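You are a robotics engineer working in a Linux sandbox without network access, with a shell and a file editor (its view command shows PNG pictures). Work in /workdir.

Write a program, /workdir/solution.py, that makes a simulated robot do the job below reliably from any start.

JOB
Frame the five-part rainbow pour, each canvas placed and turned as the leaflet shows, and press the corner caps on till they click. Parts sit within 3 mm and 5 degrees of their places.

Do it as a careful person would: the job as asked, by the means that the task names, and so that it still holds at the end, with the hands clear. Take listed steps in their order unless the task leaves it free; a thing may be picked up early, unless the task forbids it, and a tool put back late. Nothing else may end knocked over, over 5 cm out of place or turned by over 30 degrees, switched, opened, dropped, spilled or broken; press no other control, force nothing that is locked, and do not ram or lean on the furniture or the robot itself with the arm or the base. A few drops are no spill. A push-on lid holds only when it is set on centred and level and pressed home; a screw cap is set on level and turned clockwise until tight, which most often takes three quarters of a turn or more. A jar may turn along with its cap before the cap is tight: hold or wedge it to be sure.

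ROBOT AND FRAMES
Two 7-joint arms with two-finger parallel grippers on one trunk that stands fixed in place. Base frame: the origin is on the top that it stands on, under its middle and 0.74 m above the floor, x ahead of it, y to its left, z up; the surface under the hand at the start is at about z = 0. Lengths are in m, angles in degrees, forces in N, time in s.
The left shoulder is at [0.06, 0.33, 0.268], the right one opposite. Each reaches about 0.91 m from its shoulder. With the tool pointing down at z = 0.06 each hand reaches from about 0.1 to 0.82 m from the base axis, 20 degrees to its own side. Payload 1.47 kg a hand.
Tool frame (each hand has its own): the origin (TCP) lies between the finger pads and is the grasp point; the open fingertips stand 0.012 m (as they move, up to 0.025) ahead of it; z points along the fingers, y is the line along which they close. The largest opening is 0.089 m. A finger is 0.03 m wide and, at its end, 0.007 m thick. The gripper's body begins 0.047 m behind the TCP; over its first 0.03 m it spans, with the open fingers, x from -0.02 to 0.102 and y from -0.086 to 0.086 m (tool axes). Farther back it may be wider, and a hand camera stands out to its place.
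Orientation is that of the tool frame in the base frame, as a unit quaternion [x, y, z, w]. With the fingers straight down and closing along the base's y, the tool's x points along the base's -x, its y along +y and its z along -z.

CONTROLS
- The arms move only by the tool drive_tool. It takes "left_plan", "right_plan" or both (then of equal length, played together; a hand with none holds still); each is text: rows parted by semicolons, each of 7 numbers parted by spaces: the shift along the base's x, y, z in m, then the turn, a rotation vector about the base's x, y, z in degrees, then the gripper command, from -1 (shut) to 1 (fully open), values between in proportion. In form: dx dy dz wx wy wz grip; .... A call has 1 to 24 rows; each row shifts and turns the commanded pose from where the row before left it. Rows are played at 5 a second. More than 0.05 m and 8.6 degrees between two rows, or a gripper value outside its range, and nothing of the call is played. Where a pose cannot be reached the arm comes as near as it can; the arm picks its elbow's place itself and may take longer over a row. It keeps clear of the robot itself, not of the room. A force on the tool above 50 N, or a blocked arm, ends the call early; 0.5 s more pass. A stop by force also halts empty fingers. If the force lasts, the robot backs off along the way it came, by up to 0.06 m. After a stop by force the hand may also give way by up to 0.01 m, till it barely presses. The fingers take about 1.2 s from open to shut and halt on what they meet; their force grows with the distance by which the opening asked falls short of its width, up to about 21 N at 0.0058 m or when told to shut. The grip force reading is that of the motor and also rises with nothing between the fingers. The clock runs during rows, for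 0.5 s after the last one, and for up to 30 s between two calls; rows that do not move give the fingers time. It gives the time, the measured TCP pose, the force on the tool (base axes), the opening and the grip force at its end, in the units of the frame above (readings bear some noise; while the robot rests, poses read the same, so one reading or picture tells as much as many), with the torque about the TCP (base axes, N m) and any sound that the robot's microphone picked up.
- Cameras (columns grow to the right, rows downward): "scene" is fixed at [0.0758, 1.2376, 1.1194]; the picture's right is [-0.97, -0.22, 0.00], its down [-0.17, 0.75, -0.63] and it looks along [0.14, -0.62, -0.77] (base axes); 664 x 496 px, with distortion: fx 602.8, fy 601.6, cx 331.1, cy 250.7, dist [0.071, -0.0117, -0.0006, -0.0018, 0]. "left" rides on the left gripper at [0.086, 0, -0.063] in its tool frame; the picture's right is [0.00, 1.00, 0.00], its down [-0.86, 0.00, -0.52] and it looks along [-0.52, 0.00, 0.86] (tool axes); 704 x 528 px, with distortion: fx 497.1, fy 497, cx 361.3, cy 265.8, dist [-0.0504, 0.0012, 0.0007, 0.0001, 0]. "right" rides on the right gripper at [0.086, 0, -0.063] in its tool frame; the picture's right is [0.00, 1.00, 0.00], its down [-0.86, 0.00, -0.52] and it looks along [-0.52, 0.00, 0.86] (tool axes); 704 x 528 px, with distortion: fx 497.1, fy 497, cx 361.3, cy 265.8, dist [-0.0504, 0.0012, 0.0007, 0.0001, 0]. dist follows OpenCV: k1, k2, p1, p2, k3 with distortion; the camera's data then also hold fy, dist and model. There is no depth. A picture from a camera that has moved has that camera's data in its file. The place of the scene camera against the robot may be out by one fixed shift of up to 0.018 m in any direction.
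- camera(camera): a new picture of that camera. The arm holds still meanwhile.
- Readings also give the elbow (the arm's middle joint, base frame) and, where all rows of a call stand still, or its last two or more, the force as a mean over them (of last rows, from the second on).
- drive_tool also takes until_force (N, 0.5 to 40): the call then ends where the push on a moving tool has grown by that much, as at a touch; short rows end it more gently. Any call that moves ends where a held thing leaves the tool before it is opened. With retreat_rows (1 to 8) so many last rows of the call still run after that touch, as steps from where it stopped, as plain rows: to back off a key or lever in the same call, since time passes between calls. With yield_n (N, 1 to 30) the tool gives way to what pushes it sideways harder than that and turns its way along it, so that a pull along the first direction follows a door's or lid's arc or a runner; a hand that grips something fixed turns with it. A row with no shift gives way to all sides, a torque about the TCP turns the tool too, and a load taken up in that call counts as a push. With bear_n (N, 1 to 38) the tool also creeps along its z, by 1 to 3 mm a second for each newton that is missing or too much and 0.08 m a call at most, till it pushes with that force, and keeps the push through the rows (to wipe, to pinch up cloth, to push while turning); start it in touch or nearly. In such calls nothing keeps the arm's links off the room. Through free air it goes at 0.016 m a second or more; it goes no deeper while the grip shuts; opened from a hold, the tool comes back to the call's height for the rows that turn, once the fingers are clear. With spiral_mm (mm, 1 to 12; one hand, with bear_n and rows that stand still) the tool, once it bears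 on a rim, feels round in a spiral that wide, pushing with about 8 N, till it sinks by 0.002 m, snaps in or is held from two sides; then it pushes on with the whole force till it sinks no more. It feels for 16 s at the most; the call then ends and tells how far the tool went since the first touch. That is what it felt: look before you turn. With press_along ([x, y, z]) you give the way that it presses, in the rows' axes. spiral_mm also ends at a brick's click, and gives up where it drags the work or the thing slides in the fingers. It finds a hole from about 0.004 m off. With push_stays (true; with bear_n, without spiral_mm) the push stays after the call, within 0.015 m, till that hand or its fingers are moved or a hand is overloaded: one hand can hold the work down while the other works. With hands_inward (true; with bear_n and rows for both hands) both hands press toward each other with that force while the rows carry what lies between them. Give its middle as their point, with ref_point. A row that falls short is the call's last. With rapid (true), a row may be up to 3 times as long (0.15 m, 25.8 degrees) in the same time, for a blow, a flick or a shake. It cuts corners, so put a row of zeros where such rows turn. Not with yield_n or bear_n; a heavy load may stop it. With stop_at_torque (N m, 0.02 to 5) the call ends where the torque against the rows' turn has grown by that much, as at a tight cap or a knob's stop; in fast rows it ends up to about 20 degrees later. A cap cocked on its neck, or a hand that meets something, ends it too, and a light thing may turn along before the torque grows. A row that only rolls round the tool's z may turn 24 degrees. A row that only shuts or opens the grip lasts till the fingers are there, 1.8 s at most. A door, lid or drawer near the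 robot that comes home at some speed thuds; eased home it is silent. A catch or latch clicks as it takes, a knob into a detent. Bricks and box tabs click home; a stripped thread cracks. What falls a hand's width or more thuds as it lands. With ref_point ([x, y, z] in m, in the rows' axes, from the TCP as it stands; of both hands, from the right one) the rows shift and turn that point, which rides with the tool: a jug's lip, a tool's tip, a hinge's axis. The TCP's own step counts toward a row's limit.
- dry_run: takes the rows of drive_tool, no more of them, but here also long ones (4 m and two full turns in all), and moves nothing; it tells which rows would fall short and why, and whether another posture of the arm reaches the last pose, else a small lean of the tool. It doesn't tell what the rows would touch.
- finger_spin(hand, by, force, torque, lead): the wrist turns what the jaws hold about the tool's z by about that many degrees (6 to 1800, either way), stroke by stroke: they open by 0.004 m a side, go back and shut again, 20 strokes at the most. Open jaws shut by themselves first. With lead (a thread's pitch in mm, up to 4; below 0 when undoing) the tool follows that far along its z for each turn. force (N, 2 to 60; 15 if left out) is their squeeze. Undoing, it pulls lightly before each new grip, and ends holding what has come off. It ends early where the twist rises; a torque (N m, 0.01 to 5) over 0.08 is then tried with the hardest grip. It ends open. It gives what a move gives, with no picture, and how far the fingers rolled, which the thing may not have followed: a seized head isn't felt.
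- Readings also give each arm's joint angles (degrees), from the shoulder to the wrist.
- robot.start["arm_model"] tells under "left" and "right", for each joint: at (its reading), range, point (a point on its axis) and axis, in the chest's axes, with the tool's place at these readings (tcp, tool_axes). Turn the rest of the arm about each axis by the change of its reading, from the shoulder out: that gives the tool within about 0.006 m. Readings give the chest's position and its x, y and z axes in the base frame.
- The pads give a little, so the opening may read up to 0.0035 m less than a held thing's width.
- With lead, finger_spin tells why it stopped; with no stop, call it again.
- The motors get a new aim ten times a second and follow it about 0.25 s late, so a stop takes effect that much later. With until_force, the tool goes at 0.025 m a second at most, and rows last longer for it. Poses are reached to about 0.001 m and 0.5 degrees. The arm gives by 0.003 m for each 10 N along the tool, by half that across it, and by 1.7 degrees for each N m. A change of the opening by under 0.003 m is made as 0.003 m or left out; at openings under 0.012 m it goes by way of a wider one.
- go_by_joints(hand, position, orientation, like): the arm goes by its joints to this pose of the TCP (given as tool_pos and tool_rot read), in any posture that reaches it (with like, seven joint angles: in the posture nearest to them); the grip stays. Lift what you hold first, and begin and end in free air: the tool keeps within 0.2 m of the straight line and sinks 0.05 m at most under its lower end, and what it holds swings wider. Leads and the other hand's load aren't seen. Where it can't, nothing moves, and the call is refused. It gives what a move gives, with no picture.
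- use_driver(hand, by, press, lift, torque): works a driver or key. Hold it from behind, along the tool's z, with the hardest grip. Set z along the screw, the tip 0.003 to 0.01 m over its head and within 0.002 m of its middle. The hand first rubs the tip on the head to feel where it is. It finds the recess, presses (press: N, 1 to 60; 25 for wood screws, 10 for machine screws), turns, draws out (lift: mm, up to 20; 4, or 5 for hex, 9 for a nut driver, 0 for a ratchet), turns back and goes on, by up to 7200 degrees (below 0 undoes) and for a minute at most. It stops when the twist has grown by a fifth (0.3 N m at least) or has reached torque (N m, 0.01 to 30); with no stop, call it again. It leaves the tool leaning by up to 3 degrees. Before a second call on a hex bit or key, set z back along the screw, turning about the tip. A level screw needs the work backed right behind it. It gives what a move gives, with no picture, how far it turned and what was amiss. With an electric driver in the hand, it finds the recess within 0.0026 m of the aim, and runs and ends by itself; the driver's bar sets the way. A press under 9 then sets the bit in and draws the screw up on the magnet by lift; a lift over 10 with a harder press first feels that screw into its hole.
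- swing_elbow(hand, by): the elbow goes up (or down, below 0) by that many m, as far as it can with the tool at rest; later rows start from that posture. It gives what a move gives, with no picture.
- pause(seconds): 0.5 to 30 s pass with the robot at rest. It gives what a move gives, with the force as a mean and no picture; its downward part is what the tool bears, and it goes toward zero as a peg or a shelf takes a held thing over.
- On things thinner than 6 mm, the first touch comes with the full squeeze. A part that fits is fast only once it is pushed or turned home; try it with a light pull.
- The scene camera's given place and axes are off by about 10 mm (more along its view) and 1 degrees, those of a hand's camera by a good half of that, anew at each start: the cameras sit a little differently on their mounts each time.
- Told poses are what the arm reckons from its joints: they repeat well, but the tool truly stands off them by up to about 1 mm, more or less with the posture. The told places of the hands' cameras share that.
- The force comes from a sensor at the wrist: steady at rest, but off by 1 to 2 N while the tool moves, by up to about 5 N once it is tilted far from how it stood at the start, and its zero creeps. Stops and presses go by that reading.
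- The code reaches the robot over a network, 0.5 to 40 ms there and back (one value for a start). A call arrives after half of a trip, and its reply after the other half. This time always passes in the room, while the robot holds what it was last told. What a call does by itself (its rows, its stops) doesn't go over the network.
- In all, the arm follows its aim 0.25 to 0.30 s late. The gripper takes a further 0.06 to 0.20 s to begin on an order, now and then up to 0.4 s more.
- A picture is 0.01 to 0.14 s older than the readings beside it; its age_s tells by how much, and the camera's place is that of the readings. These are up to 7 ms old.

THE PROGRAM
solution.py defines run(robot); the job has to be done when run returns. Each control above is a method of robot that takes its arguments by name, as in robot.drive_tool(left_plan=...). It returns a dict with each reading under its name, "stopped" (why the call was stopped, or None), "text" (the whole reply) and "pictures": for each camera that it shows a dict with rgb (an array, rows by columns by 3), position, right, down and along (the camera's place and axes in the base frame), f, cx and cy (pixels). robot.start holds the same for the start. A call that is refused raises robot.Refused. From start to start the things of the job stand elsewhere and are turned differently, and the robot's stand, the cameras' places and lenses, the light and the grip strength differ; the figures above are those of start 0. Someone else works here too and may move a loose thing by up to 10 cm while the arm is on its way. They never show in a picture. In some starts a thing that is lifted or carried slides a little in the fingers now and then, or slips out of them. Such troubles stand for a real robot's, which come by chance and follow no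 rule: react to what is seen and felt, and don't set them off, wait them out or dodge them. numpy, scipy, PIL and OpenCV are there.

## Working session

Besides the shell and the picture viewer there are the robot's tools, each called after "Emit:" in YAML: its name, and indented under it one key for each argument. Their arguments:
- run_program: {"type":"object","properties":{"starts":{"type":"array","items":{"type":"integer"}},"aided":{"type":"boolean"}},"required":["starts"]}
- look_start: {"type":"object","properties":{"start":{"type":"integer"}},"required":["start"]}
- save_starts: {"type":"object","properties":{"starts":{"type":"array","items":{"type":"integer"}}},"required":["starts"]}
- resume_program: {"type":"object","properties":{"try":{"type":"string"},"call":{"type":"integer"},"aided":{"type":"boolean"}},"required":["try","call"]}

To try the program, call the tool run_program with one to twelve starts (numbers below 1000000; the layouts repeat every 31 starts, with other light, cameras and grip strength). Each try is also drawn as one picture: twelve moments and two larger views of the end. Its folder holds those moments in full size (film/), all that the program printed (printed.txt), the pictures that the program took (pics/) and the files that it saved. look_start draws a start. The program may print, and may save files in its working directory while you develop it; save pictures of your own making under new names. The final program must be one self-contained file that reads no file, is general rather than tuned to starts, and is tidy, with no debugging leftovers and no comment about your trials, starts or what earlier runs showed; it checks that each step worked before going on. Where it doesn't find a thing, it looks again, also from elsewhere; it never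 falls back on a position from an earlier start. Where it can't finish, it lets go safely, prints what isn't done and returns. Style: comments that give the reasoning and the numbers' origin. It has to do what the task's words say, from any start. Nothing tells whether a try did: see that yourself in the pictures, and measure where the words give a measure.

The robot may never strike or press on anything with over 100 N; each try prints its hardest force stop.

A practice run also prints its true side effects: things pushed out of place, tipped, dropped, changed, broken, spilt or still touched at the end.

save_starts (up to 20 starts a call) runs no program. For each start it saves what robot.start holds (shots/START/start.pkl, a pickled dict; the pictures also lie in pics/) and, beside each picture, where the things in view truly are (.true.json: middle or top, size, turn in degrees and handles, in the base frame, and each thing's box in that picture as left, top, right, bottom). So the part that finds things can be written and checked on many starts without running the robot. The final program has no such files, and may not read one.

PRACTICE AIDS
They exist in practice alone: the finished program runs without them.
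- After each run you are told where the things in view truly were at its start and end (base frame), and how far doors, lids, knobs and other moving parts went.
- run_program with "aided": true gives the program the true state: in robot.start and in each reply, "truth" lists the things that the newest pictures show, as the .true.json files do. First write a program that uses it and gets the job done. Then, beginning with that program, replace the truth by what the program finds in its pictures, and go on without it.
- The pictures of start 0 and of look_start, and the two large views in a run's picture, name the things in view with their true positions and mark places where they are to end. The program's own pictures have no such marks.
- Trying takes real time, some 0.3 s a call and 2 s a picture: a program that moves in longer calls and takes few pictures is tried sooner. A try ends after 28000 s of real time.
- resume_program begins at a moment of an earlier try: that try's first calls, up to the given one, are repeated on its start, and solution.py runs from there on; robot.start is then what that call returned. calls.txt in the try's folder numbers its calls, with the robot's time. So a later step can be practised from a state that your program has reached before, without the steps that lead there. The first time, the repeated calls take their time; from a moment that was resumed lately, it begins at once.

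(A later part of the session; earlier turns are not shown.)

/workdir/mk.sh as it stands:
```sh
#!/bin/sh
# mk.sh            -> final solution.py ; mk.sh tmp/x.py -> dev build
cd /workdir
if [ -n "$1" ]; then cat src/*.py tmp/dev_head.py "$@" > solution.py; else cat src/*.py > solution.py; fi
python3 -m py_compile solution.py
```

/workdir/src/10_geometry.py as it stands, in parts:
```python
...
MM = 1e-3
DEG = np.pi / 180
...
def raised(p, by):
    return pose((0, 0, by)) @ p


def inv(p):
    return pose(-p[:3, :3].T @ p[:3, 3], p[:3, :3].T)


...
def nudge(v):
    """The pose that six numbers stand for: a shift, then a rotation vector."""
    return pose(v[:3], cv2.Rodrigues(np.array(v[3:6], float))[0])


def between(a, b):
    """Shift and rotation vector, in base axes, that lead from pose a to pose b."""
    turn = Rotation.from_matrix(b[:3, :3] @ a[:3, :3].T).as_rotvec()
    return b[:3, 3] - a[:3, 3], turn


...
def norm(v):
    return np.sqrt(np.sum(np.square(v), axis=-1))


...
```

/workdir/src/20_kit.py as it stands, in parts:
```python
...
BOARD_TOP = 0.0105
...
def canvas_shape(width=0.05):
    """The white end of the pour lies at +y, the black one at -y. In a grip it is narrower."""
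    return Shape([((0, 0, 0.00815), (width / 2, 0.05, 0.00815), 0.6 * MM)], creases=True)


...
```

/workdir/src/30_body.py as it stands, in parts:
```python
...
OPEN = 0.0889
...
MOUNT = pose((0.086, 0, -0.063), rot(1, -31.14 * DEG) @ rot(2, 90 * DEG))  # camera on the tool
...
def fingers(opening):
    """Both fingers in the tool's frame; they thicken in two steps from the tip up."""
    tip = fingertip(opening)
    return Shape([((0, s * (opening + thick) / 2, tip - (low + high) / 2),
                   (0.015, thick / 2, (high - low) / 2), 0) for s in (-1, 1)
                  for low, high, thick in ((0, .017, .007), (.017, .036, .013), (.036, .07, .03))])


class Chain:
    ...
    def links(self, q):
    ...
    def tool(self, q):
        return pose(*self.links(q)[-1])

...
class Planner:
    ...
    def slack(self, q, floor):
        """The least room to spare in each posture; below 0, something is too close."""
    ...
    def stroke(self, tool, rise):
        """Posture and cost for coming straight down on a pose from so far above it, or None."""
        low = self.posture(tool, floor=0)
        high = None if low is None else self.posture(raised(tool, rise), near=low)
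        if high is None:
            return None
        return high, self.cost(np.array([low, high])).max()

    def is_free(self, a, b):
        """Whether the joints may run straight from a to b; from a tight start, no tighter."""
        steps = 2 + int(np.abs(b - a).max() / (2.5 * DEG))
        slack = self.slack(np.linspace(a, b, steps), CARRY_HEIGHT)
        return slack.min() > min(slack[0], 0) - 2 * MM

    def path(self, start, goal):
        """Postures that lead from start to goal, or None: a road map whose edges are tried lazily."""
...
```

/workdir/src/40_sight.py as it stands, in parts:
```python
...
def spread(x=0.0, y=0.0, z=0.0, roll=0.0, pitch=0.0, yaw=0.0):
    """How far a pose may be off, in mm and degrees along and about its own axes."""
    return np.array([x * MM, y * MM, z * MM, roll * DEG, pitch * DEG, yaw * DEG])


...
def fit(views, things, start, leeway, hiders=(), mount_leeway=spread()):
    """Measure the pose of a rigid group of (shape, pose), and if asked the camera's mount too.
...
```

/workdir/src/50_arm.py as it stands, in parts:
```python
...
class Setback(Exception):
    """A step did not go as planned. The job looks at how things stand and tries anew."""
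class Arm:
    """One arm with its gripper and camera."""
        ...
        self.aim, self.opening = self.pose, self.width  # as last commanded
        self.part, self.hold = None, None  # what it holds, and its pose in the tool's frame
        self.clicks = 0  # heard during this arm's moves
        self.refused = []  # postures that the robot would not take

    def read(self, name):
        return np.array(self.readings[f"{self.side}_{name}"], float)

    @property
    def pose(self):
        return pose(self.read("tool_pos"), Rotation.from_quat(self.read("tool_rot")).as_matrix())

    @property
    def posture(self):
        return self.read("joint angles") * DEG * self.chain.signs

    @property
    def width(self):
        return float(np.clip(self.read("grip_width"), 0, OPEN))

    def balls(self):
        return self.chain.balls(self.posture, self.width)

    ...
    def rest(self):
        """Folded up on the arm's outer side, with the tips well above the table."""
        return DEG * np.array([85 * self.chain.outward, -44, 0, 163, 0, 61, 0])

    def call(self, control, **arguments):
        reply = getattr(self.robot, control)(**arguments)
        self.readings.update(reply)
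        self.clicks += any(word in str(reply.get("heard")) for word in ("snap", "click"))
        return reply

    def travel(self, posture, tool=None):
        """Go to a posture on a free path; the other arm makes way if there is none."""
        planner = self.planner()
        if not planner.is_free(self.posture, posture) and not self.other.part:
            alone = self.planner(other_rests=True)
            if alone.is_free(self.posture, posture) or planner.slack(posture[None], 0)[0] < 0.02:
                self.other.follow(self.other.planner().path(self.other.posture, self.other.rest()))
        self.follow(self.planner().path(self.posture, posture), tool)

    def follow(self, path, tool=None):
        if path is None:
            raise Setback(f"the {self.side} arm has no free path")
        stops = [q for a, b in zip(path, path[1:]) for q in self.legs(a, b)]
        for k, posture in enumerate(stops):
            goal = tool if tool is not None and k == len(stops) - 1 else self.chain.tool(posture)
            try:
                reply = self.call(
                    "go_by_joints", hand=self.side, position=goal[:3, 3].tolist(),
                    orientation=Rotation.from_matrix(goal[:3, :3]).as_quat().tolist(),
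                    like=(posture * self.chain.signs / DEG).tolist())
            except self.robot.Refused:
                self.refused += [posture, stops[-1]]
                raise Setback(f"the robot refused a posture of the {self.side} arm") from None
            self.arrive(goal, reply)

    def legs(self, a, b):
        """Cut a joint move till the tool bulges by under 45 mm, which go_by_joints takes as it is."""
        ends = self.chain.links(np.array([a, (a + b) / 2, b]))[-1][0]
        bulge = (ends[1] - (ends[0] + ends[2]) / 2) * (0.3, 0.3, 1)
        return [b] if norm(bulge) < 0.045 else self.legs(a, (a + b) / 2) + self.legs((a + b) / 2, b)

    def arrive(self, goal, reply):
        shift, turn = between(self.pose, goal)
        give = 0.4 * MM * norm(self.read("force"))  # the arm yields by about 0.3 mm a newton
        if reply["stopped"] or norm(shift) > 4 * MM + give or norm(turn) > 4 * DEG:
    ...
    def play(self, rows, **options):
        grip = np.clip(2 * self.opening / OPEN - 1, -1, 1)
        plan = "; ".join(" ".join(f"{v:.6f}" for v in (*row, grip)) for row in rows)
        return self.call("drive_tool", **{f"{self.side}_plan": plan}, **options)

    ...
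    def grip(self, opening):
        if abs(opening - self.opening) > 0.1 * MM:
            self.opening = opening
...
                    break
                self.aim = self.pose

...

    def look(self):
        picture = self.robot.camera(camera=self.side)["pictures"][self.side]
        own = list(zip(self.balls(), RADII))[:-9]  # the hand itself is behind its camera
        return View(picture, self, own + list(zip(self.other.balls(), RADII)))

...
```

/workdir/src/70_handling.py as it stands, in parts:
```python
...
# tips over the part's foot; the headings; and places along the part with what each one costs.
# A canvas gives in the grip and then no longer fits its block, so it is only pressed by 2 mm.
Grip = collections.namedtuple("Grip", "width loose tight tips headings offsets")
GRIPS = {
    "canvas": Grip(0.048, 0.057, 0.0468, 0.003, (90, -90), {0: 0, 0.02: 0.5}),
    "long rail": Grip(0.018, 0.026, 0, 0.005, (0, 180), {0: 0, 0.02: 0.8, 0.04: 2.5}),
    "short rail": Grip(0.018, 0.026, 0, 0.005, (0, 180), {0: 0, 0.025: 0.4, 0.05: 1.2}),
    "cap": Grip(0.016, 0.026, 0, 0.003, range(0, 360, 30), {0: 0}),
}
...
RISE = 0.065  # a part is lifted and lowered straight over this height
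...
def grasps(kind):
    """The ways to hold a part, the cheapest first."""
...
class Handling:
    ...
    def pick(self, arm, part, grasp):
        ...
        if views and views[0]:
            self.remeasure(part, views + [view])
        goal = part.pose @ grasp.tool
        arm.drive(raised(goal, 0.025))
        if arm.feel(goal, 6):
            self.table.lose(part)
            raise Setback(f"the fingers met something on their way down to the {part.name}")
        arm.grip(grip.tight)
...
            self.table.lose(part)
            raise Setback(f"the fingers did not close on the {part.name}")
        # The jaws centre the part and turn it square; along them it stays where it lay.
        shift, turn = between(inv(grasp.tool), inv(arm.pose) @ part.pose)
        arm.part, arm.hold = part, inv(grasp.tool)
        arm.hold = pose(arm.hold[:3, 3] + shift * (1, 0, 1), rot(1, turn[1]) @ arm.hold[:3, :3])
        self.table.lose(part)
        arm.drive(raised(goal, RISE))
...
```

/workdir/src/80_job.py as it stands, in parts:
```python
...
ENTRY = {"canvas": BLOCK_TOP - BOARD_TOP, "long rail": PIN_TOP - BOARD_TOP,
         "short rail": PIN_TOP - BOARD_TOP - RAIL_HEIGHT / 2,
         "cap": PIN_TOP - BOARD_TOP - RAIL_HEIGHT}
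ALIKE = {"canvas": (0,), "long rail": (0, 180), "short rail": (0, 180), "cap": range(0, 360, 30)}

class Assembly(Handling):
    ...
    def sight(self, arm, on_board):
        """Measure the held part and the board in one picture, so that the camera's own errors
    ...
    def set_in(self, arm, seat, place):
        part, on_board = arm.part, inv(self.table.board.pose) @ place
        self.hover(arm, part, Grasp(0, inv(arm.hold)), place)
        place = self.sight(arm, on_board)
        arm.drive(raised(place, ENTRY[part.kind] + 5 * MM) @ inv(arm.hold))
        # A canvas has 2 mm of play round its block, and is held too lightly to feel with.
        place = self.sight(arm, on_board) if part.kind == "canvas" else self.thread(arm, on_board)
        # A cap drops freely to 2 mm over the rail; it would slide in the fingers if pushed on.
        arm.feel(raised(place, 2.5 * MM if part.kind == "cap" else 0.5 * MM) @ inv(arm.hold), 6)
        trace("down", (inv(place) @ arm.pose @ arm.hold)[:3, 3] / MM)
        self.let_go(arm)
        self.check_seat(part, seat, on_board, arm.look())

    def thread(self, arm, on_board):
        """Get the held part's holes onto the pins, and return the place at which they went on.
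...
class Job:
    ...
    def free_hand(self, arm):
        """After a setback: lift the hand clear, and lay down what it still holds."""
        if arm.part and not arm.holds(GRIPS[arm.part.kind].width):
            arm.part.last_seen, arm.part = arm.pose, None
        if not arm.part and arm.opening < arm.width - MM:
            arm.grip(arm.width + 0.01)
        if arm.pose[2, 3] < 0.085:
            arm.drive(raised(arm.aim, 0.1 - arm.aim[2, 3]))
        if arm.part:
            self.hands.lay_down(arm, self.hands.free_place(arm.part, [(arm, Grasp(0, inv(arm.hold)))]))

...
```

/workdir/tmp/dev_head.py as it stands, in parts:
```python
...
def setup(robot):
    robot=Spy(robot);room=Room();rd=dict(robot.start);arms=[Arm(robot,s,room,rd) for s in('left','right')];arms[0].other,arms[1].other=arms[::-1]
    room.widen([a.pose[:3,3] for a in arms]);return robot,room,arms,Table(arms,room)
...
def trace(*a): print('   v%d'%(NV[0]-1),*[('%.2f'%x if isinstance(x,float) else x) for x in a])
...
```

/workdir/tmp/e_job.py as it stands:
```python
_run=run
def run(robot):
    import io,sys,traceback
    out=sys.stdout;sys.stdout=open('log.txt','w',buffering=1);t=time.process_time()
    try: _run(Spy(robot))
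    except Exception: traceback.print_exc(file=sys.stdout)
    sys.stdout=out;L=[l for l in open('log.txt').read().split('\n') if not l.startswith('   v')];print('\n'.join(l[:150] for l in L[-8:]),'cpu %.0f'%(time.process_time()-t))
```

Emit:
resume_program:
  try: "016_start2"
  call: 93
  aided: true

```text
start 2: the program ran to its end; ended at 172 s after 49 calls; force stops 0; side effects: none; picture: runs/017_start2/film.png
truly, at the start (base frame, m): frame backboard middle [0.316, 0.088, 0.02], turned -93.0 degrees; red mini canvas middle [0.459, -0.406, 0.008], turned -90.0 degrees; yellow mini canvas middle [0.353, 0.397, 0.008], turned -36.0 degrees; green mini canvas middle [0.288, -0.259, 0.008], turned 41.0 degrees; blue mini canvas middle [0.425, 0.53, 0.008], turned -94.0 degrees; purple mini canvas middle [0.503, 0.387, 0.008], turned -58.0 degrees; long frame rail middle [0.435, 0.1, 0.01], turned -90.0 degrees; short frame rail middle [0.262, 0.561, 0.01], turned -159.0 degrees; long frame rail middle [0.526, 0.067, 0.01], turned -90.0 degrees; short frame rail middle [0.144, 0.035, 0.01], turned 49.0 degrees; corner cap middle [0.368, -0.184, 0.008], turned 107.0 degrees; corner cap middle [0.616, -0.218, 0.008], turned 159.0 degrees; corner cap middle [0.035, -0.116, 0.008], turned -90.0 degrees; corner cap middle [0.516, -0.208, 0.008], turned 79.0 degrees; frame leaflet middle [0.697, 0.119, 0.133], turned -89.0 degrees
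truly, at the end (base frame, m): frame backboard middle [0.316, 0.088, 0.02], turned -93.0 degrees; red mini canvas middle [0.459, -0.406, 0.008], turned -90.0 degrees; yellow mini canvas middle [0.353, 0.397, 0.008], turned -36.0 degrees; green mini canvas middle [0.288, -0.259, 0.008], turned 41.0 degrees; purple mini canvas middle [0.31, -0.048, 0.019], turned -93.0 degrees; long frame rail middle [0.435, 0.1, 0.01], turned -90.0 degrees; short frame rail middle [0.262, 0.561, 0.01], turned -159.0 degrees; long frame rail middle [0.526, 0.067, 0.01], turned -90.0 degrees; short frame rail middle [0.144, 0.035, 0.01], turned 49.0 degrees; corner cap middle [0.368, -0.184, 0.008], turned 107.0 degrees; corner cap middle [0.616, -0.218, 0.008], turned 159.0 degrees; corner cap middle [0.035, -0.116, 0.008], turned -90.0 degrees; corner cap middle [0.516, -0.208, 0.008], turned 79.0 degrees; masking tape middle [0.72, -0.46, 0.013], turned -70.0 degrees; frame leaflet middle [0.697, 0.119, 0.133], turned -89.0 degrees
start 0.0517 1.0 [-0.1 -0.3  0.1] ['stopped in row 1 (right hand): the held thing left the tool; the commanded pose is now the measured one'] | 47.5 grip 0.0517 1.0 [-0.1 -0.3  0.1] ['stopped in row 1 (right hand): the held thing left the tool; the commanded pose is now the measured one'] | lift 0.0471 1.4 [ 0.1 -0.4 -0.4] [] | 
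47.5 grip 0.0521 2.0 [ 0.1 -0.2  0.1] ['stopped in row 1 (right hand): the held thing left the tool; the commanded pose is now the measured one'] | lift 0.0481 1.6 [ 0.  -0.1 -0.6] [] | 
47.5 grip 0.0485 1.4 [ 0.2  0.1 -0.2] ['stopped in row 1 (right hand): the held thing left the tool; the commanded pose is now the measured one'] | lift 0.0481 1.0 [ 0.4 -0.2 -0.3] [] | 
47.5 grip 0.0477 2.1 [ 0.1 -0.2  0.7] [] | lift 0.0477 1.9 [ 0.2 -0.1 -0.5] [] | 
43.0 grip 0.0448 4.4 [-0.3 -0.1  2.4] [] | lift 0.0448 4.6 [ 0.3 -0.1  0. ] [] | 
43.0 grip 0.0452 4.1 [1.  0.  1.3] [] | lift 0.0452 4.3 [-0.1 -0.4  0.1] [] | 
43.0 grip 0.0448 4.4 [0.1 0.  1.2] [] | lift 0.0448 5.0 [-0.1 -0.2 -0.6] [] | 
43.0 grip 0.0448 4.7 [0.2 0.  1.6] [] | lift 0.0445 4.7 [ 0.1 -0.1 -0.6] [] |
```

```bash
cd /workdir
python3 - <<'E'
p='src/50_arm.py';s=open(p).read()
s=s.replace('''            self.opening = opening
            self.play([np.zeros(6)])
''','''            self.opening = opening
            for _ in range(4):  # a first light touch that comes and goes ends the call early
                if not self.play([np.zeros(6)])["stopped"]:
                    break
                self.aim = self.pose

    def holds(self, width):
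        """Whether the fingers press on something that wide; in the air they read 0.2 N at most."""
        return abs(self.width - width) < 3 * MM and self.read("grip_force") > 0.5
''')
open(p,'w').write(s)
p='src/70_handling.py';s=open(p).read()
s=s.replace("Grip(0.05, 0.057, 0.0475, 0.003","Grip(0.048, 0.057, 0.0468, 0.003")
s=s.replace("if abs(arm.width - grip.width) > 3.5 * MM:","if not arm.holds(grip.width):")
open(p,'w').write(s)
p='src/80_job.py';s=open(p).read()
s=s.replace("abs(arm.width - GRIPS[arm.part.kind].width) > 3.5 * MM:","not arm.holds(GRIPS[arm.part.kind].width):")
open(p,'w').write(s)
E
./mk.sh tmp/e_job.py
```

```text
(no output)
```

Emit:
run_program:
  starts: [2]
  aided: true

```text
start 2: the program ran to its end; ended at 181 s after 140 calls; force stops 0; side effects: none; picture: runs/018_start2/film.png
truly, at the start (base frame, m): frame backboard middle [0.316, 0.088, 0.02], turned -93.0 degrees; red mini canvas middle [0.459, -0.406, 0.008], turned -90.0 degrees; yellow mini canvas middle [0.353, 0.397, 0.008], turned -36.0 degrees; green mini canvas middle [0.288, -0.259, 0.008], turned 41.0 degrees; blue mini canvas middle [0.425, 0.53, 0.008], turned -94.0 degrees; purple mini canvas middle [0.503, 0.387, 0.008], turned -58.0 degrees; long frame rail middle [0.435, 0.1, 0.01], turned -90.0 degrees; short frame rail middle [0.262, 0.561, 0.01], turned -159.0 degrees; long frame rail middle [0.526, 0.067, 0.01], turned -90.0 degrees; short frame rail middle [0.144, 0.035, 0.01], turned 49.0 degrees; corner cap middle [0.368, -0.184, 0.008], turned 107.0 degrees; corner cap middle [0.616, -0.218, 0.008], turned 159.0 degrees; corner cap middle [0.035, -0.116, 0.008], turned -90.0 degrees; corner cap middle [0.516, -0.208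, 0.008], turned 79.0 degrees; frame leaflet middle [0.697, 0.119, 0.133], turned -89.0 degrees
truly, at the end (base frame, m): frame backboard middle [0.315, 0.088, 0.02], turned -92.0 degrees; red mini canvas middle [0.321, 0.224, 0.019], turned -92.0 degrees; yellow mini canvas middle [0.318, 0.156, 0.019], turned -92.0 degrees; green mini canvas middle [0.45, 0.375, 0.008], turned 90.0 degrees; blue mini canvas middle [0.313, 0.02, 0.019], turned -92.0 degrees; purple mini canvas middle [0.309, -0.048, 0.019], turned -92.0 degrees; long frame rail middle [0.435, 0.1, 0.01], turned -90.0 degrees; short frame rail middle [0.262, 0.561, 0.01], turned -159.0 degrees; long frame rail middle [0.526, 0.067, 0.01], turned -90.0 degrees; short frame rail middle [0.144, 0.035, 0.01], turned 49.0 degrees; corner cap middle [0.368, -0.184, 0.008], turned 107.0 degrees; corner cap middle [0.616, -0.218, 0.008], turned 159.0 degrees; corner cap middle [0.035, -0.116, 0.008], turned -90.0 degrees; corner cap middle [0.516, -0.208, 0.008], turned 79.0 degrees
   REFUSED go_by_joints [0.03 0.2  0.44] [-46. -88.  -2. 115.  23. 147. -56.] from [-38.1, -75.3, 4.9, 144.7, -7.4, 81.9, 23.6] it found no way there;
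A viewpoint is left out: the robot refused a posture of the left arm
Setback: left arm: stopped in row 3 (left hand): the held thing left the tool; the commanded pose is now the measured one
Setback: left arm: stopped in row 3 (left hand): the held thing left the tool; the commanded pose is now the measured one
Setback: no arm gets at the green canvas or its place
Setback: no arm gets at the green canvas or its place
Not done: green canvas, long rail, long rail, short rail, short rail, cap, cap, cap, cap
 cpu 13
```

```bash
cd /workdir && cat runs/018_start2/log.txt | cut -c1-130 | grep -v "board 0.[89]"; tail -50 runs/018_start2/calls.txt | tr '\n' ';' | sed 's/drive_tool/d/g;s/go_by_joints/j/g;s/camera/C/g;s/ s / /g'
```

```text
   REFUSED go_by_joints [0.03 0.2  0.44] [-46. -88.  -2. 115.  23. 147. -56.] from [-38.1, -75.3, 4.9, 144.7, -7.4, 81.9, 23.6] it
A viewpoint is left out: the robot refused a posture of the left arm
   v16 == purple canvas left 1.18 0
   v18 hold 0.96 [-0.27 -0.34  0.48 -0.   -0.01  0.01]
   v19 hold 0.97 [-0.01  0.01  0.13  0.    0.05 -0.02]
   v19 down [-0.09 -0.34  0.48]
   v20 seat 0.94 [-0.26 -0.09 -0.31] -0.02
   v20 == blue canvas left 1.18 0
Setback: left arm: stopped in row 3 (left hand): the held thing left the tool; the commanded pose is now the measured one
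   v22 == blue canvas left 1.18 0
   v24 hold 0.99 [-0.38 -0.32  0.83 -0.02  0.07  0.01]
   v25 hold 0.92 [-0.05  0.    0.19 -0.02  0.05 -0.02]
   v25 down [-0.19 -0.1   0.69]
   v26 seat 0.92 [-0.11  0.08 -0.43] 0.01
   v26 == red canvas right 1.19 0
   v28 hold 0.99 [-0.12  0.06  0.42  0.   -0.02  0.09]
   v29 hold 0.97 [ 0.01 -0.04  0.02  0.01 -0.01  0.06]
   v29 down [ 0.05 -0.33  0.5 ]
   v30 seat 0.97 [-0.56  0.16 -0.19] 0.05
   v30 == yellow canvas left 1.21 0
   v32 hold 1.00 [ 0.02 -0.27  0.2  -0.01  0.19 -0.01]
   v32 board 0.71 [ 0.18  0.03 -0.15  0.24] [0.05 0.11 0.09 0.04]
   v33 hold 0.99 [ 0.06 -0.02  0.03 -0.    0.12 -0.01]
   v33 down [-0.04  0.42  0.84]
   v34 board 0.74 [-0.47 -0.1   0.01 -0.16] [0.06 0.11 0.09 0.04]
   v34 seat 0.94 [ 0.17  0.11 -0.15] 0.12
   v34 == green canvas left 1.36 0
   v36 hold 0.81 [ 0.17 -0.19  0.49 -0.01  0.09  0.05]
   v36 slid 0.83 [ 0.15 -0.22  0.79 -0.01  0.32  0.05]
   v36 board 0.77 [ 0.27 -0.48  0.57  0.08] [0.05 0.06 0.07 0.04]
   v37 hold 0.99 [ 0.22 -0.11 -0.28 -0.01  0.16 -0.05]
   v37 board 0.70 [ 0.08  0.19  0.41 -0.03] [0.05 0.06 0.1  0.04]
Setback: left arm: stopped in row 3 (left hand): the held thing left the tool; the commanded pose is now the measured one
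   v38 hold 0.99 [-0.39  0.    0.86 -0.01  0.17  0.03]
   v38 relay? inf inf 0.59
Setback: no arm gets at the green canvas or its place
   v38 relay? inf inf 0.59
Setback: no arm gets at the green canvas or its place
Not done: green canvas, long rail, long rail, short rail, short rail, cap, cap, cap, cap
90 116.9 C;91 118.2 d;92 119.7 d;93 120.7 d;94 122.1 d;95 124.4 j;96 124.4 C;97 125.7 d;98 125.7 C;99 127.6 d;100 128.8 d;101 130.2 d;102 130.2 C;103 132.7 j;104 132.7 C;105 133.9 d;106 135.5 d;107 136.7 d;108 138.1 d;109 141.2 j;110 143.5 j;111 144.5 j;112 146.2 j;113 146.2 C;114 147.5 d;115 147.6 C;116 148.8 d;117 150.0 d;118 151.4 d;119 151.4 C;120 154.1 j;121 154.1 C;122 155.3 d;123 156.9 d;124 157.8 d;125 159.2 d;126 163.2 j;127 163.2 C;128 164.6 d;129 164.6 C;130 165.9 d;131 167.3 d;132 171.3 j;133 171.3 C;134 172.5 d;135 173.9 d;136 174.9 d;137 176.2 d;138 179.8 j;139 181.4 j;
```

```bash
cd /workdir && python3 - <<'E'
p='src/50_arm.py';s=open(p).read()
a=s.index('    def call(');b=s.index('    def look(')
s=s[:a]+'''    def call(self, control, **arguments):
        reply = getattr(self.robot, control)(**arguments)
        self.readings.update(reply)
        self.clicks += any(word in str(reply.get("heard")) for word in ("snap", "click"))
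        if reply["stopped"]:
            self.aim = self.pose
        return reply["stopped"] or ""

    def reach(self, goal, move):
        """Make a move and check where it ended. Tells whether a touch that was asked for ended it."""
        for _ in range(6):
            stop = move()
            if "left the tool" not in stop or not self.holds:  # a light hold can read as lost
                break
        if "as much as was asked" in stop:
            return True
        shift, turn = between(self.pose, goal)
        give = 0.4 * MM * norm(self.read("force"))  # the arm yields by about 0.3 mm a newton
        if not stop and (norm(shift) > 4 * MM + give or norm(turn) > 4 * DEG):
            self.aim, stop = self.pose, "it fell short of its aim"
            self.refused.append(self.posture)
        if stop:
            raise Setback(f"{self.side} arm: {stop}")
        self.aim = goal
        return False

    def travel(self, posture, tool=None):
        """Go to a posture on a free path; the other arm makes way if there is none."""
        planner = self.planner()
        if not planner.is_free(self.posture, posture) and not self.other.part:
            alone = self.planner(other_rests=True)
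            if alone.is_free(self.posture, posture) or planner.slack(posture[None], 0)[0] < 0.02:
                self.other.follow(self.other.planner().path(self.other.posture, self.other.rest()))
        self.follow(self.planner().path(self.posture, posture), tool)

    def follow(self, path, tool=None):
        if path is None:
            raise Setback(f"the {self.side} arm has no free path")
        stops = [q for a, b in zip(path, path[1:]) for q in self.legs(a, b)]
        for k, posture in enumerate(stops):
            goal = tool if tool is not None and k == len(stops) - 1 else self.chain.tool(posture)
            try:
                self.reach(goal, functools.partial(
                    self.call, "go_by_joints", hand=self.side, position=goal[:3, 3].tolist(),
                    orientation=Rotation.from_matrix(goal[:3, :3]).as_quat().tolist(),
                    like=(posture * self.chain.signs / DEG).tolist()))
            except self.robot.Refused:
                self.refused += [posture, stops[-1]]
                raise Setback(f"the robot refused a posture of the {self.side} arm") from None

    def legs(self, a, b):
        """Cut a joint move till the tool bulges by under 45 mm, which go_by_joints takes as it is."""
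        ends = self.chain.links(np.array([a, (a + b) / 2, b]))[-1][0]
        bulge = (ends[1] - (ends[0] + ends[2]) / 2) * (0.3, 0.3, 1)
        return [b] if norm(bulge) < 0.045 else self.legs(a, (a + b) / 2) + self.legs((a + b) / 2, b)

    def play(self, goals=(), step=1, still=0, **options):
        """Rows that lead straight from pose to pose by `step` at most, then some still ones."""
        rows = []
        for start, goal in zip([self.aim, *goals], goals):
            shift, turn = between(start, goal)
            count = int(max(1, np.ceil(norm(shift) / step), np.ceil(norm(turn) / (8 * DEG))))
            rows += [np.append(shift, turn / DEG) / count] * count
        grip = np.clip(2 * self.opening / OPEN - 1, -1, 1)
        plan = "; ".join(" ".join(f"{v:.6f}" for v in (*row, grip))
                         for row in rows + [np.zeros(6)] * still)
        return self.call("drive_tool", **{f"{self.side}_plan": plan}, **options)

    def drive(self, *goals, step=0.02, **options):
        return self.reach(goals[-1], lambda: self.play(goals, step, **options))

    def weigh(self, *goals, step=0.004):
        """Move, stand still, and return the steady force and torque."""
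        self.drive(*goals, step=step, still=2)
        return np.append(self.read("force"), self.read("wrist_torque"))

    def feel(self, goal, force):
        """Move straight toward a pose, and tell whether a touch ended the move first."""
        return self.drive(goal, step=0.005, until_force=force)

    def grip(self, opening):
        if abs(opening - self.opening) > 0.1 * MM:
            self.opening = opening
            for _ in range(4):  # a first light touch that comes and goes ends the call early
                if not self.play(still=1):
                    break

'''+s[b:]
s=s.replace('''    def balls(self):
        return self.chain.balls(self.posture''','''    @property
    def holds(self):
        """Whether the fingers press on something; open in the air, they read 0.2 N at most."""
        return self.width > 0.005 and self.read("grip_force") > 0.5

    def balls(self):
        return self.chain.balls(self.posture''')
open(p,'w').write(s)
p='src/70_handling.py';s=open(p).read()
s=s.replace("if not arm.holds(grip.width):","if not arm.holds or abs(arm.width - grip.width) > 3 * MM:")
open(p,'w').write(s)
p='src/80_job.py';s=open(p).read()
s=s.replace("not arm.holds(GRIPS[arm.part.kind].width):","not arm.holds:")
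open(p,'w').write(s)
p='src/30_body.py';s=open(p).read()
s=s.replace("low = self.posture(tool, floor=0)","low = self.posture(tool, floor=-4 * MM)")
open(p,'w').write(s)
E
./mk.sh tmp/e_job.py
```

```text
(no output)
```

Emit:
run_program:
  starts: [2]
  aided: true

```text
start 2: the program ran to its end; ended at 636 s after 394 calls; force stops 0; side effects: none; picture: runs/019_start2/film.png
truly, at the start (base frame, m): frame backboard middle [0.316, 0.088, 0.02], turned -93.0 degrees; red mini canvas middle [0.459, -0.406, 0.008], turned -90.0 degrees; yellow mini canvas middle [0.353, 0.397, 0.008], turned -36.0 degrees; green mini canvas middle [0.288, -0.259, 0.008], turned 41.0 degrees; blue mini canvas middle [0.425, 0.53, 0.008], turned -94.0 degrees; purple mini canvas middle [0.503, 0.387, 0.008], turned -58.0 degrees; long frame rail middle [0.435, 0.1, 0.01], turned -90.0 degrees; short frame rail middle [0.262, 0.561, 0.01], turned -159.0 degrees; long frame rail middle [0.526, 0.067, 0.01], turned -90.0 degrees; short frame rail middle [0.144, 0.035, 0.01], turned 49.0 degrees; corner cap middle [0.368, -0.184, 0.008], turned 107.0 degrees; corner cap middle [0.616, -0.218, 0.008], turned 159.0 degrees; corner cap middle [0.035, -0.116, 0.008], turned -90.0 degrees; corner cap middle [0.516, -0.208, 0.008], turned 79.0 degrees; frame leaflet middle [0.697, 0.119, 0.133], turned -89.0 degrees
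truly, at the end (base frame, m): frame backboard middle [0.316, 0.088, 0.02], turned -93.0 degrees; red mini canvas middle [0.322, 0.224, 0.019], turned -93.0 degrees; yellow mini canvas middle [0.323, 0.161, 0.026], turned -92.0 degrees; green mini canvas middle [0.288, -0.259, 0.008], turned 41.0 degrees; blue mini canvas middle [0.313, 0.02, 0.019], turned -93.0 degrees; purple mini canvas middle [0.31, -0.048, 0.019], turned -93.0 degrees; long frame rail middle [0.435, 0.1, 0.01], turned -90.0 degrees; short frame rail middle [0.262, 0.561, 0.01], turned -159.0 degrees; long frame rail middle [0.526, 0.067, 0.01], turned -90.0 degrees; short frame rail middle [0.144, 0.035, 0.01], turned 49.0 degrees; corner cap middle [0.368, -0.184, 0.008], turned 107.0 degrees; corner cap middle [0.616, -0.218, 0.008], turned 159.0 degrees; corner cap middle [0.035, -0.116, 0.008], turned -90.0 degrees; corner cap middle [0.516, -0.208, 0.008], turned 79.0 degrees
A viewpoint is left out: the robot refused a posture of the left arm
   REFUSED go_by_joints [ 0.04 -0.21  0.27] [-133.  -97.   -4.  160.  -28.  142.  135.] from [-100.1, -51.3, 30.2, 123.0, -30.3, 111.3, 95.6] it found
A viewpoint is left out: the robot refused a posture of the right arm
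A viewpoint is left out: the left arm has no free path
A viewpoint is left out: the right arm has no free path
Setback: a yellow canvas is not to be found
Not done: yellow canvas, green canvas, long rail, long rail, short rail, short rail, cap, cap, cap, cap
 cpu 79
```

```bash
cd /workdir && cat runs/019_start2/log.txt | cut -c1-170 | grep -v "board 0.[89]" | grep -v viewpoint | head -40; grep -c REFUSED runs/019_start2/log.txt
```

```text
   v15 == purple canvas left 1.18 0
   v17 hold 0.97 [ 0.15 -0.18  0.46 -0.    0.01 -0.04]
   v18 hold 0.98 [ 0.    0.04  0.09 -0.01  0.05 -0.03]
   v18 down [ 0.2  -0.12  0.12]
   v19 seat 0.90 [-0.07 -0.23 -0.11] -0.02
   v19 == blue canvas left 1.18 0
   v21 hold 0.83 [-0.02 -0.11 -0.27  0.    0.21  0.  ]
   v21 slid 0.88 [-0.19 -0.27  0.21 -0.    0.31 -0.06]
   v22 hold 0.95 [ 0.1   0.03 -0.07  0.01  0.13  0.01]
   v22 down [ 0.03 -0.59  0.55]
   v23 seat 0.96 [-0.26  0.31  0.4 ] 0.08
   v23 == red canvas right 1.19 0
   v25 hold 0.06 [-0.08  0.04 -0.06 -0.    0.01 -0.  ]
   v25 slid 0.17 [ 4.6  -0.01  4.95 -0.   -0.3  -0.01]
Setback: the red canvas does not lie in the fingers as it should
   REFUSED go_by_joints [0.2  0.32 0.56] [ -7. -64.  -0. 110.   6. 103.  -2.] from [26.6, -28.0, -0.3, 121.9, 2.0, 55.4, -4.4] it found no way there; nothing moved
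   v35 == red canvas right 1.19 0
   v37 hold 0.70 [ 0.99  0.57  0.56 -0.01 -0.08 -0.03]
   v37 slid 0.96 [ 0.23 -0.18  2.79  0.    0.32  0.05]
   v38 hold 0.98 [ 0.01  0.01 -0.06  0.   -0.08 -0.02]
   v38 down [-0.46 -0.07  0.94]
   v39 seat 0.89 [0.05 0.24 0.01] 0.00
   v39 == yellow canvas left 1.19 0
Setback: left arm: stopped (left hand): the held thing left the tool; the commanded pose is now the measured one
   REFUSED go_by_joints [0.05 0.25 0.54] [-54. -86.  -9. 105.  20. 129.   5.] from [-65.4, -68.9, -9.0, 127.6, -6.3, 106.0, -12.3] it found no way there; nothing moved
   REFUSED go_by_joints [ 0.1  -0.48  0.28] [-58. -82.   0. 160. -10.  92.  46.] from [-83.2, -43.9, -1.5, 162.9, -1.4, 61.1, 1.2] it found no way there; nothing moved
Setback: a yellow canvas is not to be found
   REFUSED go_by_joints [0.13 0.06 0.38] [-109. -111.    4.   86.  -12.  157.   -1.] from [-105.0, -60.5, 1.7, 92.7, 28.1, 151.5, -20.2] it found no way there; nothing mo
   REFUSED go_by_joints [ 0.04 -0.21  0.27] [-133.  -97.   -4.  160.  -28.  142.  135.] from [-100.1, -51.3, 30.2, 123.0, -30.3, 111.3, 95.6] it found no way there; nothi
Setback: a yellow canvas is not to be found
Not done: yellow canvas, green canvas, long rail, long rail, short rail, short rail, cap, cap, cap, cap
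5
```

```bash
cd /workdir && python3 -c "
import pickle
for n in [17,18,21,22,24,25,26,36,37,38,40,41]:
    r,l=pickle.load(open(f'runs/019_start2/v{n}.pkl','rb'));h=list(r['pictures'])[0];print(n,h,l[h+'_grip_width'],l[h+'_grip_force'],l[h+'_tool_pos'],l['clock'],l.get('heard'),l['stopped'],[(t['centre'],t.get('turn_degrees')) for t in r['truth'] if 'red' in t['name']])
"; sed -n 66,125p runs/019_start2/calls.txt | tr '\n' ';' | sed 's/drive_tool/d/g;s/go_by_joints/j/g;s/camera/C/g;s/ s / /g'
```

```text
17 left 0.0477 1.4 [0.3085, -0.0482, 0.1018] 58.3 None None [([0.459, -0.406, 0.008], None)]
18 left 0.0477 2.2 [0.3085, -0.0478, 0.05] 59.5 None None [([0.459, -0.406, 0.008], None)]
21 left 0.0471 2.4 [0.3122, 0.0204, 0.1015] 78.7 None None [([0.459, -0.406, 0.008], None)]
22 left 0.0471 1.9 [0.3127, 0.0206, 0.0494] 80.0 None None [([0.459, -0.406, 0.008], None)]
24 right 0.0568 0.0 [0.4588, -0.4069, 0.091] 89.1 None None [([0.459, -0.406, 0.008], None)]
25 right 0.0464 0.1 [0.3212, 0.2244, 0.1009] 103.0 None None [([0.459, -0.406, 0.008], None)]
26 left 0.0887 0.0 [0.2888, 0.329, 0.4313] 108.1 None None [([0.459, -0.406, 0.008], None)]
36 right 0.0568 0.1 [0.4588, -0.4047, 0.0914] 157.9 None None [([0.459, -0.406, 0.008], None)]
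37 right 0.0477 1.8 [0.3229, 0.2236, 0.1019] 167.2 None None [([0.323, 0.224, 0.081], None)]
38 right 0.0477 2.1 [0.3215, 0.2236, 0.0533] 169.4 None None [([0.322, 0.224, 0.033], None)]
40 left 0.0568 0.0 [0.3533, 0.3964, 0.0905] 185.3 None None [([0.322, 0.224, 0.019], None)]
41 left 0.0887 0.0 [0.3002, 0.2622, 0.4319] 197.6 None None [([0.322, 0.224, 0.019], None)]
66 81.2 d;67 82.0 d;68 83.2 d;69 84.6 d;70 84.6 C;71 86.2 d;72 89.1 j;73 89.1 C;74 90.3 d;75 91.9 d;76 92.8 d;77 94.9 d;78 95.7 d;79 98.6 j;80 100.7 j;81 103.0 j;82 103.0 C;83 106.7 j;84 108.1 d;85 108.1 C;86 111.8 j;87 114.8 j;88 115.8 j;89 118.2 j;90 118.2 C;91 121.9 j;92 121.9 C;93 123.9 j;94 123.9 C;95 126.8 j;96 128.6 j;97 128.6 C;98 131.2 j;99 133.5 j;100 135.1 d;101 135.1 C;102 137.3 j;103 139.9 j;104 142.2 j;105 142.2 C;106 145.4 j;107 145.5 C;108 148.8 j;109 148.8 C;110 151.6 j;111 153.9 j;112 153.9 C;113 155.6 d;114 157.9 j;115 157.9 C;116 159.9 d;117 161.5 d;118 162.7 d;119 164.1 d;120 167.2 j;121 167.2 C;122 169.4 d;123 169.4 C;124 170.6 d;125 171.6 d;
```

```bash
cd /workdir
cat > tmp/e_grip.py <<'E'
def run(robot):
    robot,room,arms,table=setup(robot);a=arms[1];a.opening=.0468
    a.mount=MOUNT@nudge(spread(2.44,1.63,2.46,.08,.53,.26));a.calibrated=True
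    c=a.call
    def call(k,**kw):
        s=c(k,**kw)
        if s: print('[STOP',k,s[30:70],']',end=' ')
        return s
    a.call=call
    g=grasps('canvas')[0];hold=inv(g.tool);pads=pose((0,0,.018))
    lo=a.aim.copy();lo[2,3]=BOARD_TOP+g.tool[2,3]+.0005;hi=raised(lo,RISE)
    def m(tag,see=True):
        o=''
        if see:
            v=a.look();r=max((fit([v],[(canvas_shape(min(a.width,.05)),inv(pads)@hold)],v.tool@pads@pose((0,0,dz*MM)),spread(1,.4,2,.1,1,.15)) for dz in(-5,0,5)),key=lambda r:r.share)
            o='%.2f %s'%(r.share,np.round((np.concatenate(between(pads,inv(v.tool)@r.pose))/spread(1,1,1,1,1,1))[[0,2,4]],1))
        print(tag,a.width,a.read('grip_force'),'fz',a.read('force')[2],'z %.1f'%((a.pose[2,3]-lo[2,3])/MM),o,end=' | ')
    a.feel(lo,6);a.grip(.057);a.drive(lo)
    for op,relax in ((.044,0),(.042,0),(.040,0),(.042,.047),(.042,.047),(.040,.047)):
        a.grip(op);m('%.1f grip'%(op/MM),0);a.drive(hi)
        q=a.posture;q2=q+DEG*np.array([-25,-15,0,20,0,0,40])
        for _ in range(2): a.follow([q,q2,q],hi)
        m('carried');a.drive(raised(lo,.011))
        if relax: a.grip(relax);m('relaxed')
        a.feel(lo,6);m('down');a.grip(.057);a.drive(lo);m('open');print()
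    a.drive(hi)
E
./mk.sh tmp/e_grip.py
```

```text
(no output)
```

Emit:
resume_program:
  try: "019_start2"
  call: 122
  aided: true

```text
start 2: the program crashed; ended at 173 s after 5 calls; force stops 0; side effects: none; picture: runs/020_start2/film.png
truly, at the start (base frame, m): frame backboard middle [0.316, 0.088, 0.02], turned -93.0 degrees; red mini canvas middle [0.459, -0.406, 0.008], turned -90.0 degrees; yellow mini canvas middle [0.353, 0.397, 0.008], turned -36.0 degrees; green mini canvas middle [0.288, -0.259, 0.008], turned 41.0 degrees; blue mini canvas middle [0.425, 0.53, 0.008], turned -94.0 degrees; purple mini canvas middle [0.503, 0.387, 0.008], turned -58.0 degrees; long frame rail middle [0.435, 0.1, 0.01], turned -90.0 degrees; short frame rail middle [0.262, 0.561, 0.01], turned -159.0 degrees; long frame rail middle [0.526, 0.067, 0.01], turned -90.0 degrees; short frame rail middle [0.144, 0.035, 0.01], turned 49.0 degrees; corner cap middle [0.368, -0.184, 0.008], turned 107.0 degrees; corner cap middle [0.616, -0.218, 0.008], turned 159.0 degrees; corner cap middle [0.035, -0.116, 0.008], turned -90.0 degrees; corner cap middle [0.516, -0.208, 0.008], turned 79.0 degrees; frame leaflet middle [0.697, 0.119, 0.133], turned -89.0 degrees
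truly, at the end (base frame, m): frame backboard middle [0.315, 0.088, 0.02], turned -92.0 degrees; red mini canvas middle [0.322, 0.223, 0.019], turned -92.0 degrees; yellow mini canvas middle [0.353, 0.397, 0.008], turned -36.0 degrees; green mini canvas middle [0.288, -0.259, 0.008], turned 41.0 degrees; blue mini canvas middle [0.312, 0.02, 0.019], turned -92.0 degrees; purple mini canvas middle [0.31, -0.048, 0.019], turned -93.0 degrees; long frame rail middle [0.435, 0.1, 0.01], turned -90.0 degrees; long frame rail middle [0.526, 0.067, 0.01], turned -90.0 degrees; short frame rail middle [0.144, 0.035, 0.01], turned 49.0 degrees; corner cap middle [0.616, -0.218, 0.008], turned 159.0 degrees; corner cap middle [0.035, -0.116, 0.008], turned -90.0 degrees; corner cap middle [0.516, -0.208, 0.008], turned 79.0 degrees; frame leaflet middle [0.697, 0.119, 0.133], turned -89.0 degrees
44.0 grip 0.0471 10.6 fz 0.0 z 0.8  | [STOP drive_tool  the held thing left the tool; the comma ] Traceback (most recent call last):
  File "<frozen runpy>", line 203, in _run_module_as_main
  File "<frozen runpy>", line 88, in _run_code
  File "solution.py", line 1691, in run
    a.grip(op);m('%.1f grip'%(op/MM),0);a.drive(hi)
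                                        ~~~~~~~^^^^
  File "solution.py", line 957, in drive
    return self.reach(goals[-1], lambda: self.play(goals, step, **options))
           ~~~~~~~~~~^^^^^^^^^^^^^^^^^^^^^^^^^^^^^^^^^^^^^^^^^^^^^^^^^^^^^^
  File "solution.py", line 910, in reach
    raise Setback(f"{self.side} arm: {stop}")
<run_path>.Setback: right arm: stopped in row 4 (right hand): the held thing left the tool; the commanded pose is now the measured one
```

```bash
cd /workdir
python3 - <<'E'
p='tmp/e_grip.py';s=open(p).read()
s=s[:s.index("    a.feel(lo,6);a.grip(.057);a.drive(lo)\n")]+'''    try:
      for op,relax in ((.044,.0475),(.042,.0475),(.040,.0475),(.042,.0475),(.042,.047),(.042,.047),(.042,.048),(.042,.048)):
        a.grip(op);m('%.1f grip'%(op/MM),0);a.drive(hi)
        q=a.posture;q2=q+DEG*np.array([-25,-15,0,20,0,0,40])
        for _ in range(2): a.follow([q,q2,q],hi)
        m('carried');a.drive(raised(lo,.011))
        a.grip(relax);m('relaxed')
        a.feel(raised(lo,.002),6);m('down',0);a.feel(raised(lo,.016),6);print()
    except Setback as e: print(e)
    a.grip(.057);a.drive(hi)
'''
open(p,'w').write(s)
E
./mk.sh tmp/e_grip.py
```

```text
(no output)
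```

Emit:
resume_program:
  try: "019_start2"
  call: 122
  aided: true

```text
start 2: the program ran to its end; ended at 293 s after 98 calls; force stops 0; side effects: none; picture: runs/021_start2/film.png
truly, at the start (base frame, m): frame backboard middle [0.316, 0.088, 0.02], turned -93.0 degrees; red mini canvas middle [0.459, -0.406, 0.008], turned -90.0 degrees; yellow mini canvas middle [0.353, 0.397, 0.008], turned -36.0 degrees; green mini canvas middle [0.288, -0.259, 0.008], turned 41.0 degrees; blue mini canvas middle [0.425, 0.53, 0.008], turned -94.0 degrees; purple mini canvas middle [0.503, 0.387, 0.008], turned -58.0 degrees; long frame rail middle [0.435, 0.1, 0.01], turned -90.0 degrees; short frame rail middle [0.262, 0.561, 0.01], turned -159.0 degrees; long frame rail middle [0.526, 0.067, 0.01], turned -90.0 degrees; short frame rail middle [0.144, 0.035, 0.01], turned 49.0 degrees; corner cap middle [0.368, -0.184, 0.008], turned 107.0 degrees; corner cap middle [0.616, -0.218, 0.008], turned 159.0 degrees; corner cap middle [0.035, -0.116, 0.008], turned -90.0 degrees; corner cap middle [0.516, -0.208, 0.008], turned 79.0 degrees; frame leaflet middle [0.697, 0.119, 0.133], turned -89.0 degrees
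truly, at the end (base frame, m): frame backboard middle [0.315, 0.089, 0.02], turned -92.0 degrees; red mini canvas middle [0.321, 0.225, 0.019], turned -93.0 degrees; yellow mini canvas middle [0.353, 0.397, 0.008], turned -36.0 degrees; green mini canvas middle [0.288, -0.259, 0.008], turned 41.0 degrees; blue mini canvas middle [0.312, 0.021, 0.019], turned -92.0 degrees; purple mini canvas middle [0.31, -0.047, 0.019], turned -92.0 degrees; long frame rail middle [0.435, 0.1, 0.01], turned -90.0 degrees; short frame rail middle [0.262, 0.561, 0.01], turned -159.0 degrees; long frame rail middle [0.526, 0.067, 0.01], turned -90.0 degrees; short frame rail middle [0.144, 0.035, 0.01], turned 49.0 degrees; corner cap middle [0.616, -0.218, 0.008], turned 159.0 degrees; corner cap middle [0.035, -0.116, 0.008], turned -90.0 degrees; corner cap middle [0.516, -0.208, 0.008], turned 79.0 degrees; frame leaflet middle [0.697, 0.119, 0.133], turned -89.0 degrees
44.0 grip 0.0452 4.1 fz -0.3 z 17.1  | carried 0.0452 4.1 fz -0.1 z 65.5 0.99 [0.4 3.4 0.2] | relaxed 0.0488 1.0 fz -0.2 z 10.7 0.59 [0.3 7.6 0.2] | down 0.0471 4.1 fz 1.9 z 2.3  | 
42.0 grip 0.0445 6.1 fz 0.2 z 15.9  | carried 0.0441 5.3 fz -0.2 z 65.0 0.98 [0.3 6.6 0.3] | relaxed 0.0481 0.1 fz 0.0 z 13.2 0.34 [-0.1 -0.4 -0.1] | [STOP drive_tool  the force on the tool changed by as muc ] down 0.0481 0.1 fz 0.3 z 12.7  | 
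40.0 grip 0.0401 0.1 fz 0.2 z 15.6  | carried 0.0401 0.2 fz -0.2 z 65.0 0.15 [-0.5 -5.4  0.1] | relaxed 0.0481 0.1 fz 2.7 z 12.0 0.68 [-0.1  9.2 -1.2] | [STOP drive_tool  the force on the tool changed by as muc ] down 0.0481 0.7 fz 3.0 z 11.8  | 
42.0 grip 0.042 0.1 fz -0.1 z 15.3  | carried 0.042 0.1 fz 0.1 z 64.5 0.13 [-0.4 -5.   0.1] | relaxed 0.0471 0.7 fz 2.9 z 11.7 0.62 [ 0.8  8.8 -2.1] | [STOP drive_tool  the force on the tool changed by as muc ] down 0.0471 0.1 fz 3.1 z 12.1  | 
42.0 grip 0.042 0.1 fz 0.1 z 14.9  | carried 0.042 0.1 fz 0.2 z 65.5 0.15 [-0.2 -5.6  0.2] | relaxed 0.0471 0.1 fz 1.4 z 13.1 0.79 [ 1.1  8.2 -1.2] | [STOP drive_tool  the force on the tool changed by as muc ] down 0.0471 0.0 fz 1.6 z 12.7  | 
42.0 grip 0.042 0.0 fz 0.1 z 15.1  | carried 0.042 0.2 fz 0.5 z 64.2 0.11 [-0.1 -5.5  0.2] | relaxed 0.0471 0.7 fz 0.3 z 13.1 0.83 [ 1.4  8.3 -1.1] | [STOP drive_tool  the force on the tool changed by as muc ] down 0.0471 0.3 fz 0.3 z 12.7  | 
42.0 grip 0.042 0.1 fz -0.2 z 16.1  | carried 0.042 0.2 fz -0.2 z 65.0 0.13 [-0.1 -5.3  0.1] | relaxed 0.0485 0.1 fz 0.1 z 13.3 0.77 [ 0.  10.8 -0.6] | [STOP drive_tool  the force on the tool changed by as muc ] down 0.0485 0.2 fz 0.4 z 12.6  | 
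42.0 grip 0.0424 0.0 fz -0.2 z 16.0  | carried 0.0424 0.0 fz -0.3 z 65.1 0.14 [-0.5 -5.9  0.3] | relaxed 0.0485 0.2 fz 0.0 z 13.4 0.77 [ 0.6 10.9 -0.4] | [STOP drive_tool  the force on the tool changed by as muc ] down 0.0485 0.1 fz 1.2 z 12.3  |
```

```bash
cd /workdir
python3 - <<'E'
p='src/70_handling.py';s=open(p).read()
s=s.replace("Grip(0.048, 0.057, 0.0468, 0.003","Grip(0.045, 0.057, 0.0425, 0.003")
s=s.replace("# A canvas gives in the grip and then no longer fits its block, so it is only pressed by 2 mm.","# A canvas gives by about 1 mm a newton, so it is held by an opening that presses it with 5 N.")
open(p,'w').write(s)
p='src/80_job.py';s=open(p).read()
a=s.index("        # A canvas has 2 mm of play");b=s.index('        trace("down"')
s=s[:a]+'''        # A block's rounded edges take a canvas from 2 mm off; only pins have to be felt for.
        place = self.sight(arm, on_board) if part.kind == "canvas" else self.thread(arm, on_board)
        arm.feel(raised(place, RELEASE[part.kind]) @ inv(arm.hold), 6)
'''+s[b:]
s=s.replace('''ALIKE = {''','''# How high over its seat it is let go. A canvas only sinks over its block once it has sprung back
# from the grip; a cap slips on freely till 2 mm are left, and would then slide in the fingers.
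RELEASE = {"canvas": ENTRY["canvas"] - MM, "long rail": 0.5 * MM, "short rail": 0.5 * MM,
           "cap": 2.5 * MM}
ALIKE = {''')
open(p,'w').write(s)
E
./mk.sh tmp/e_job.py
```

```text
(no output)
```

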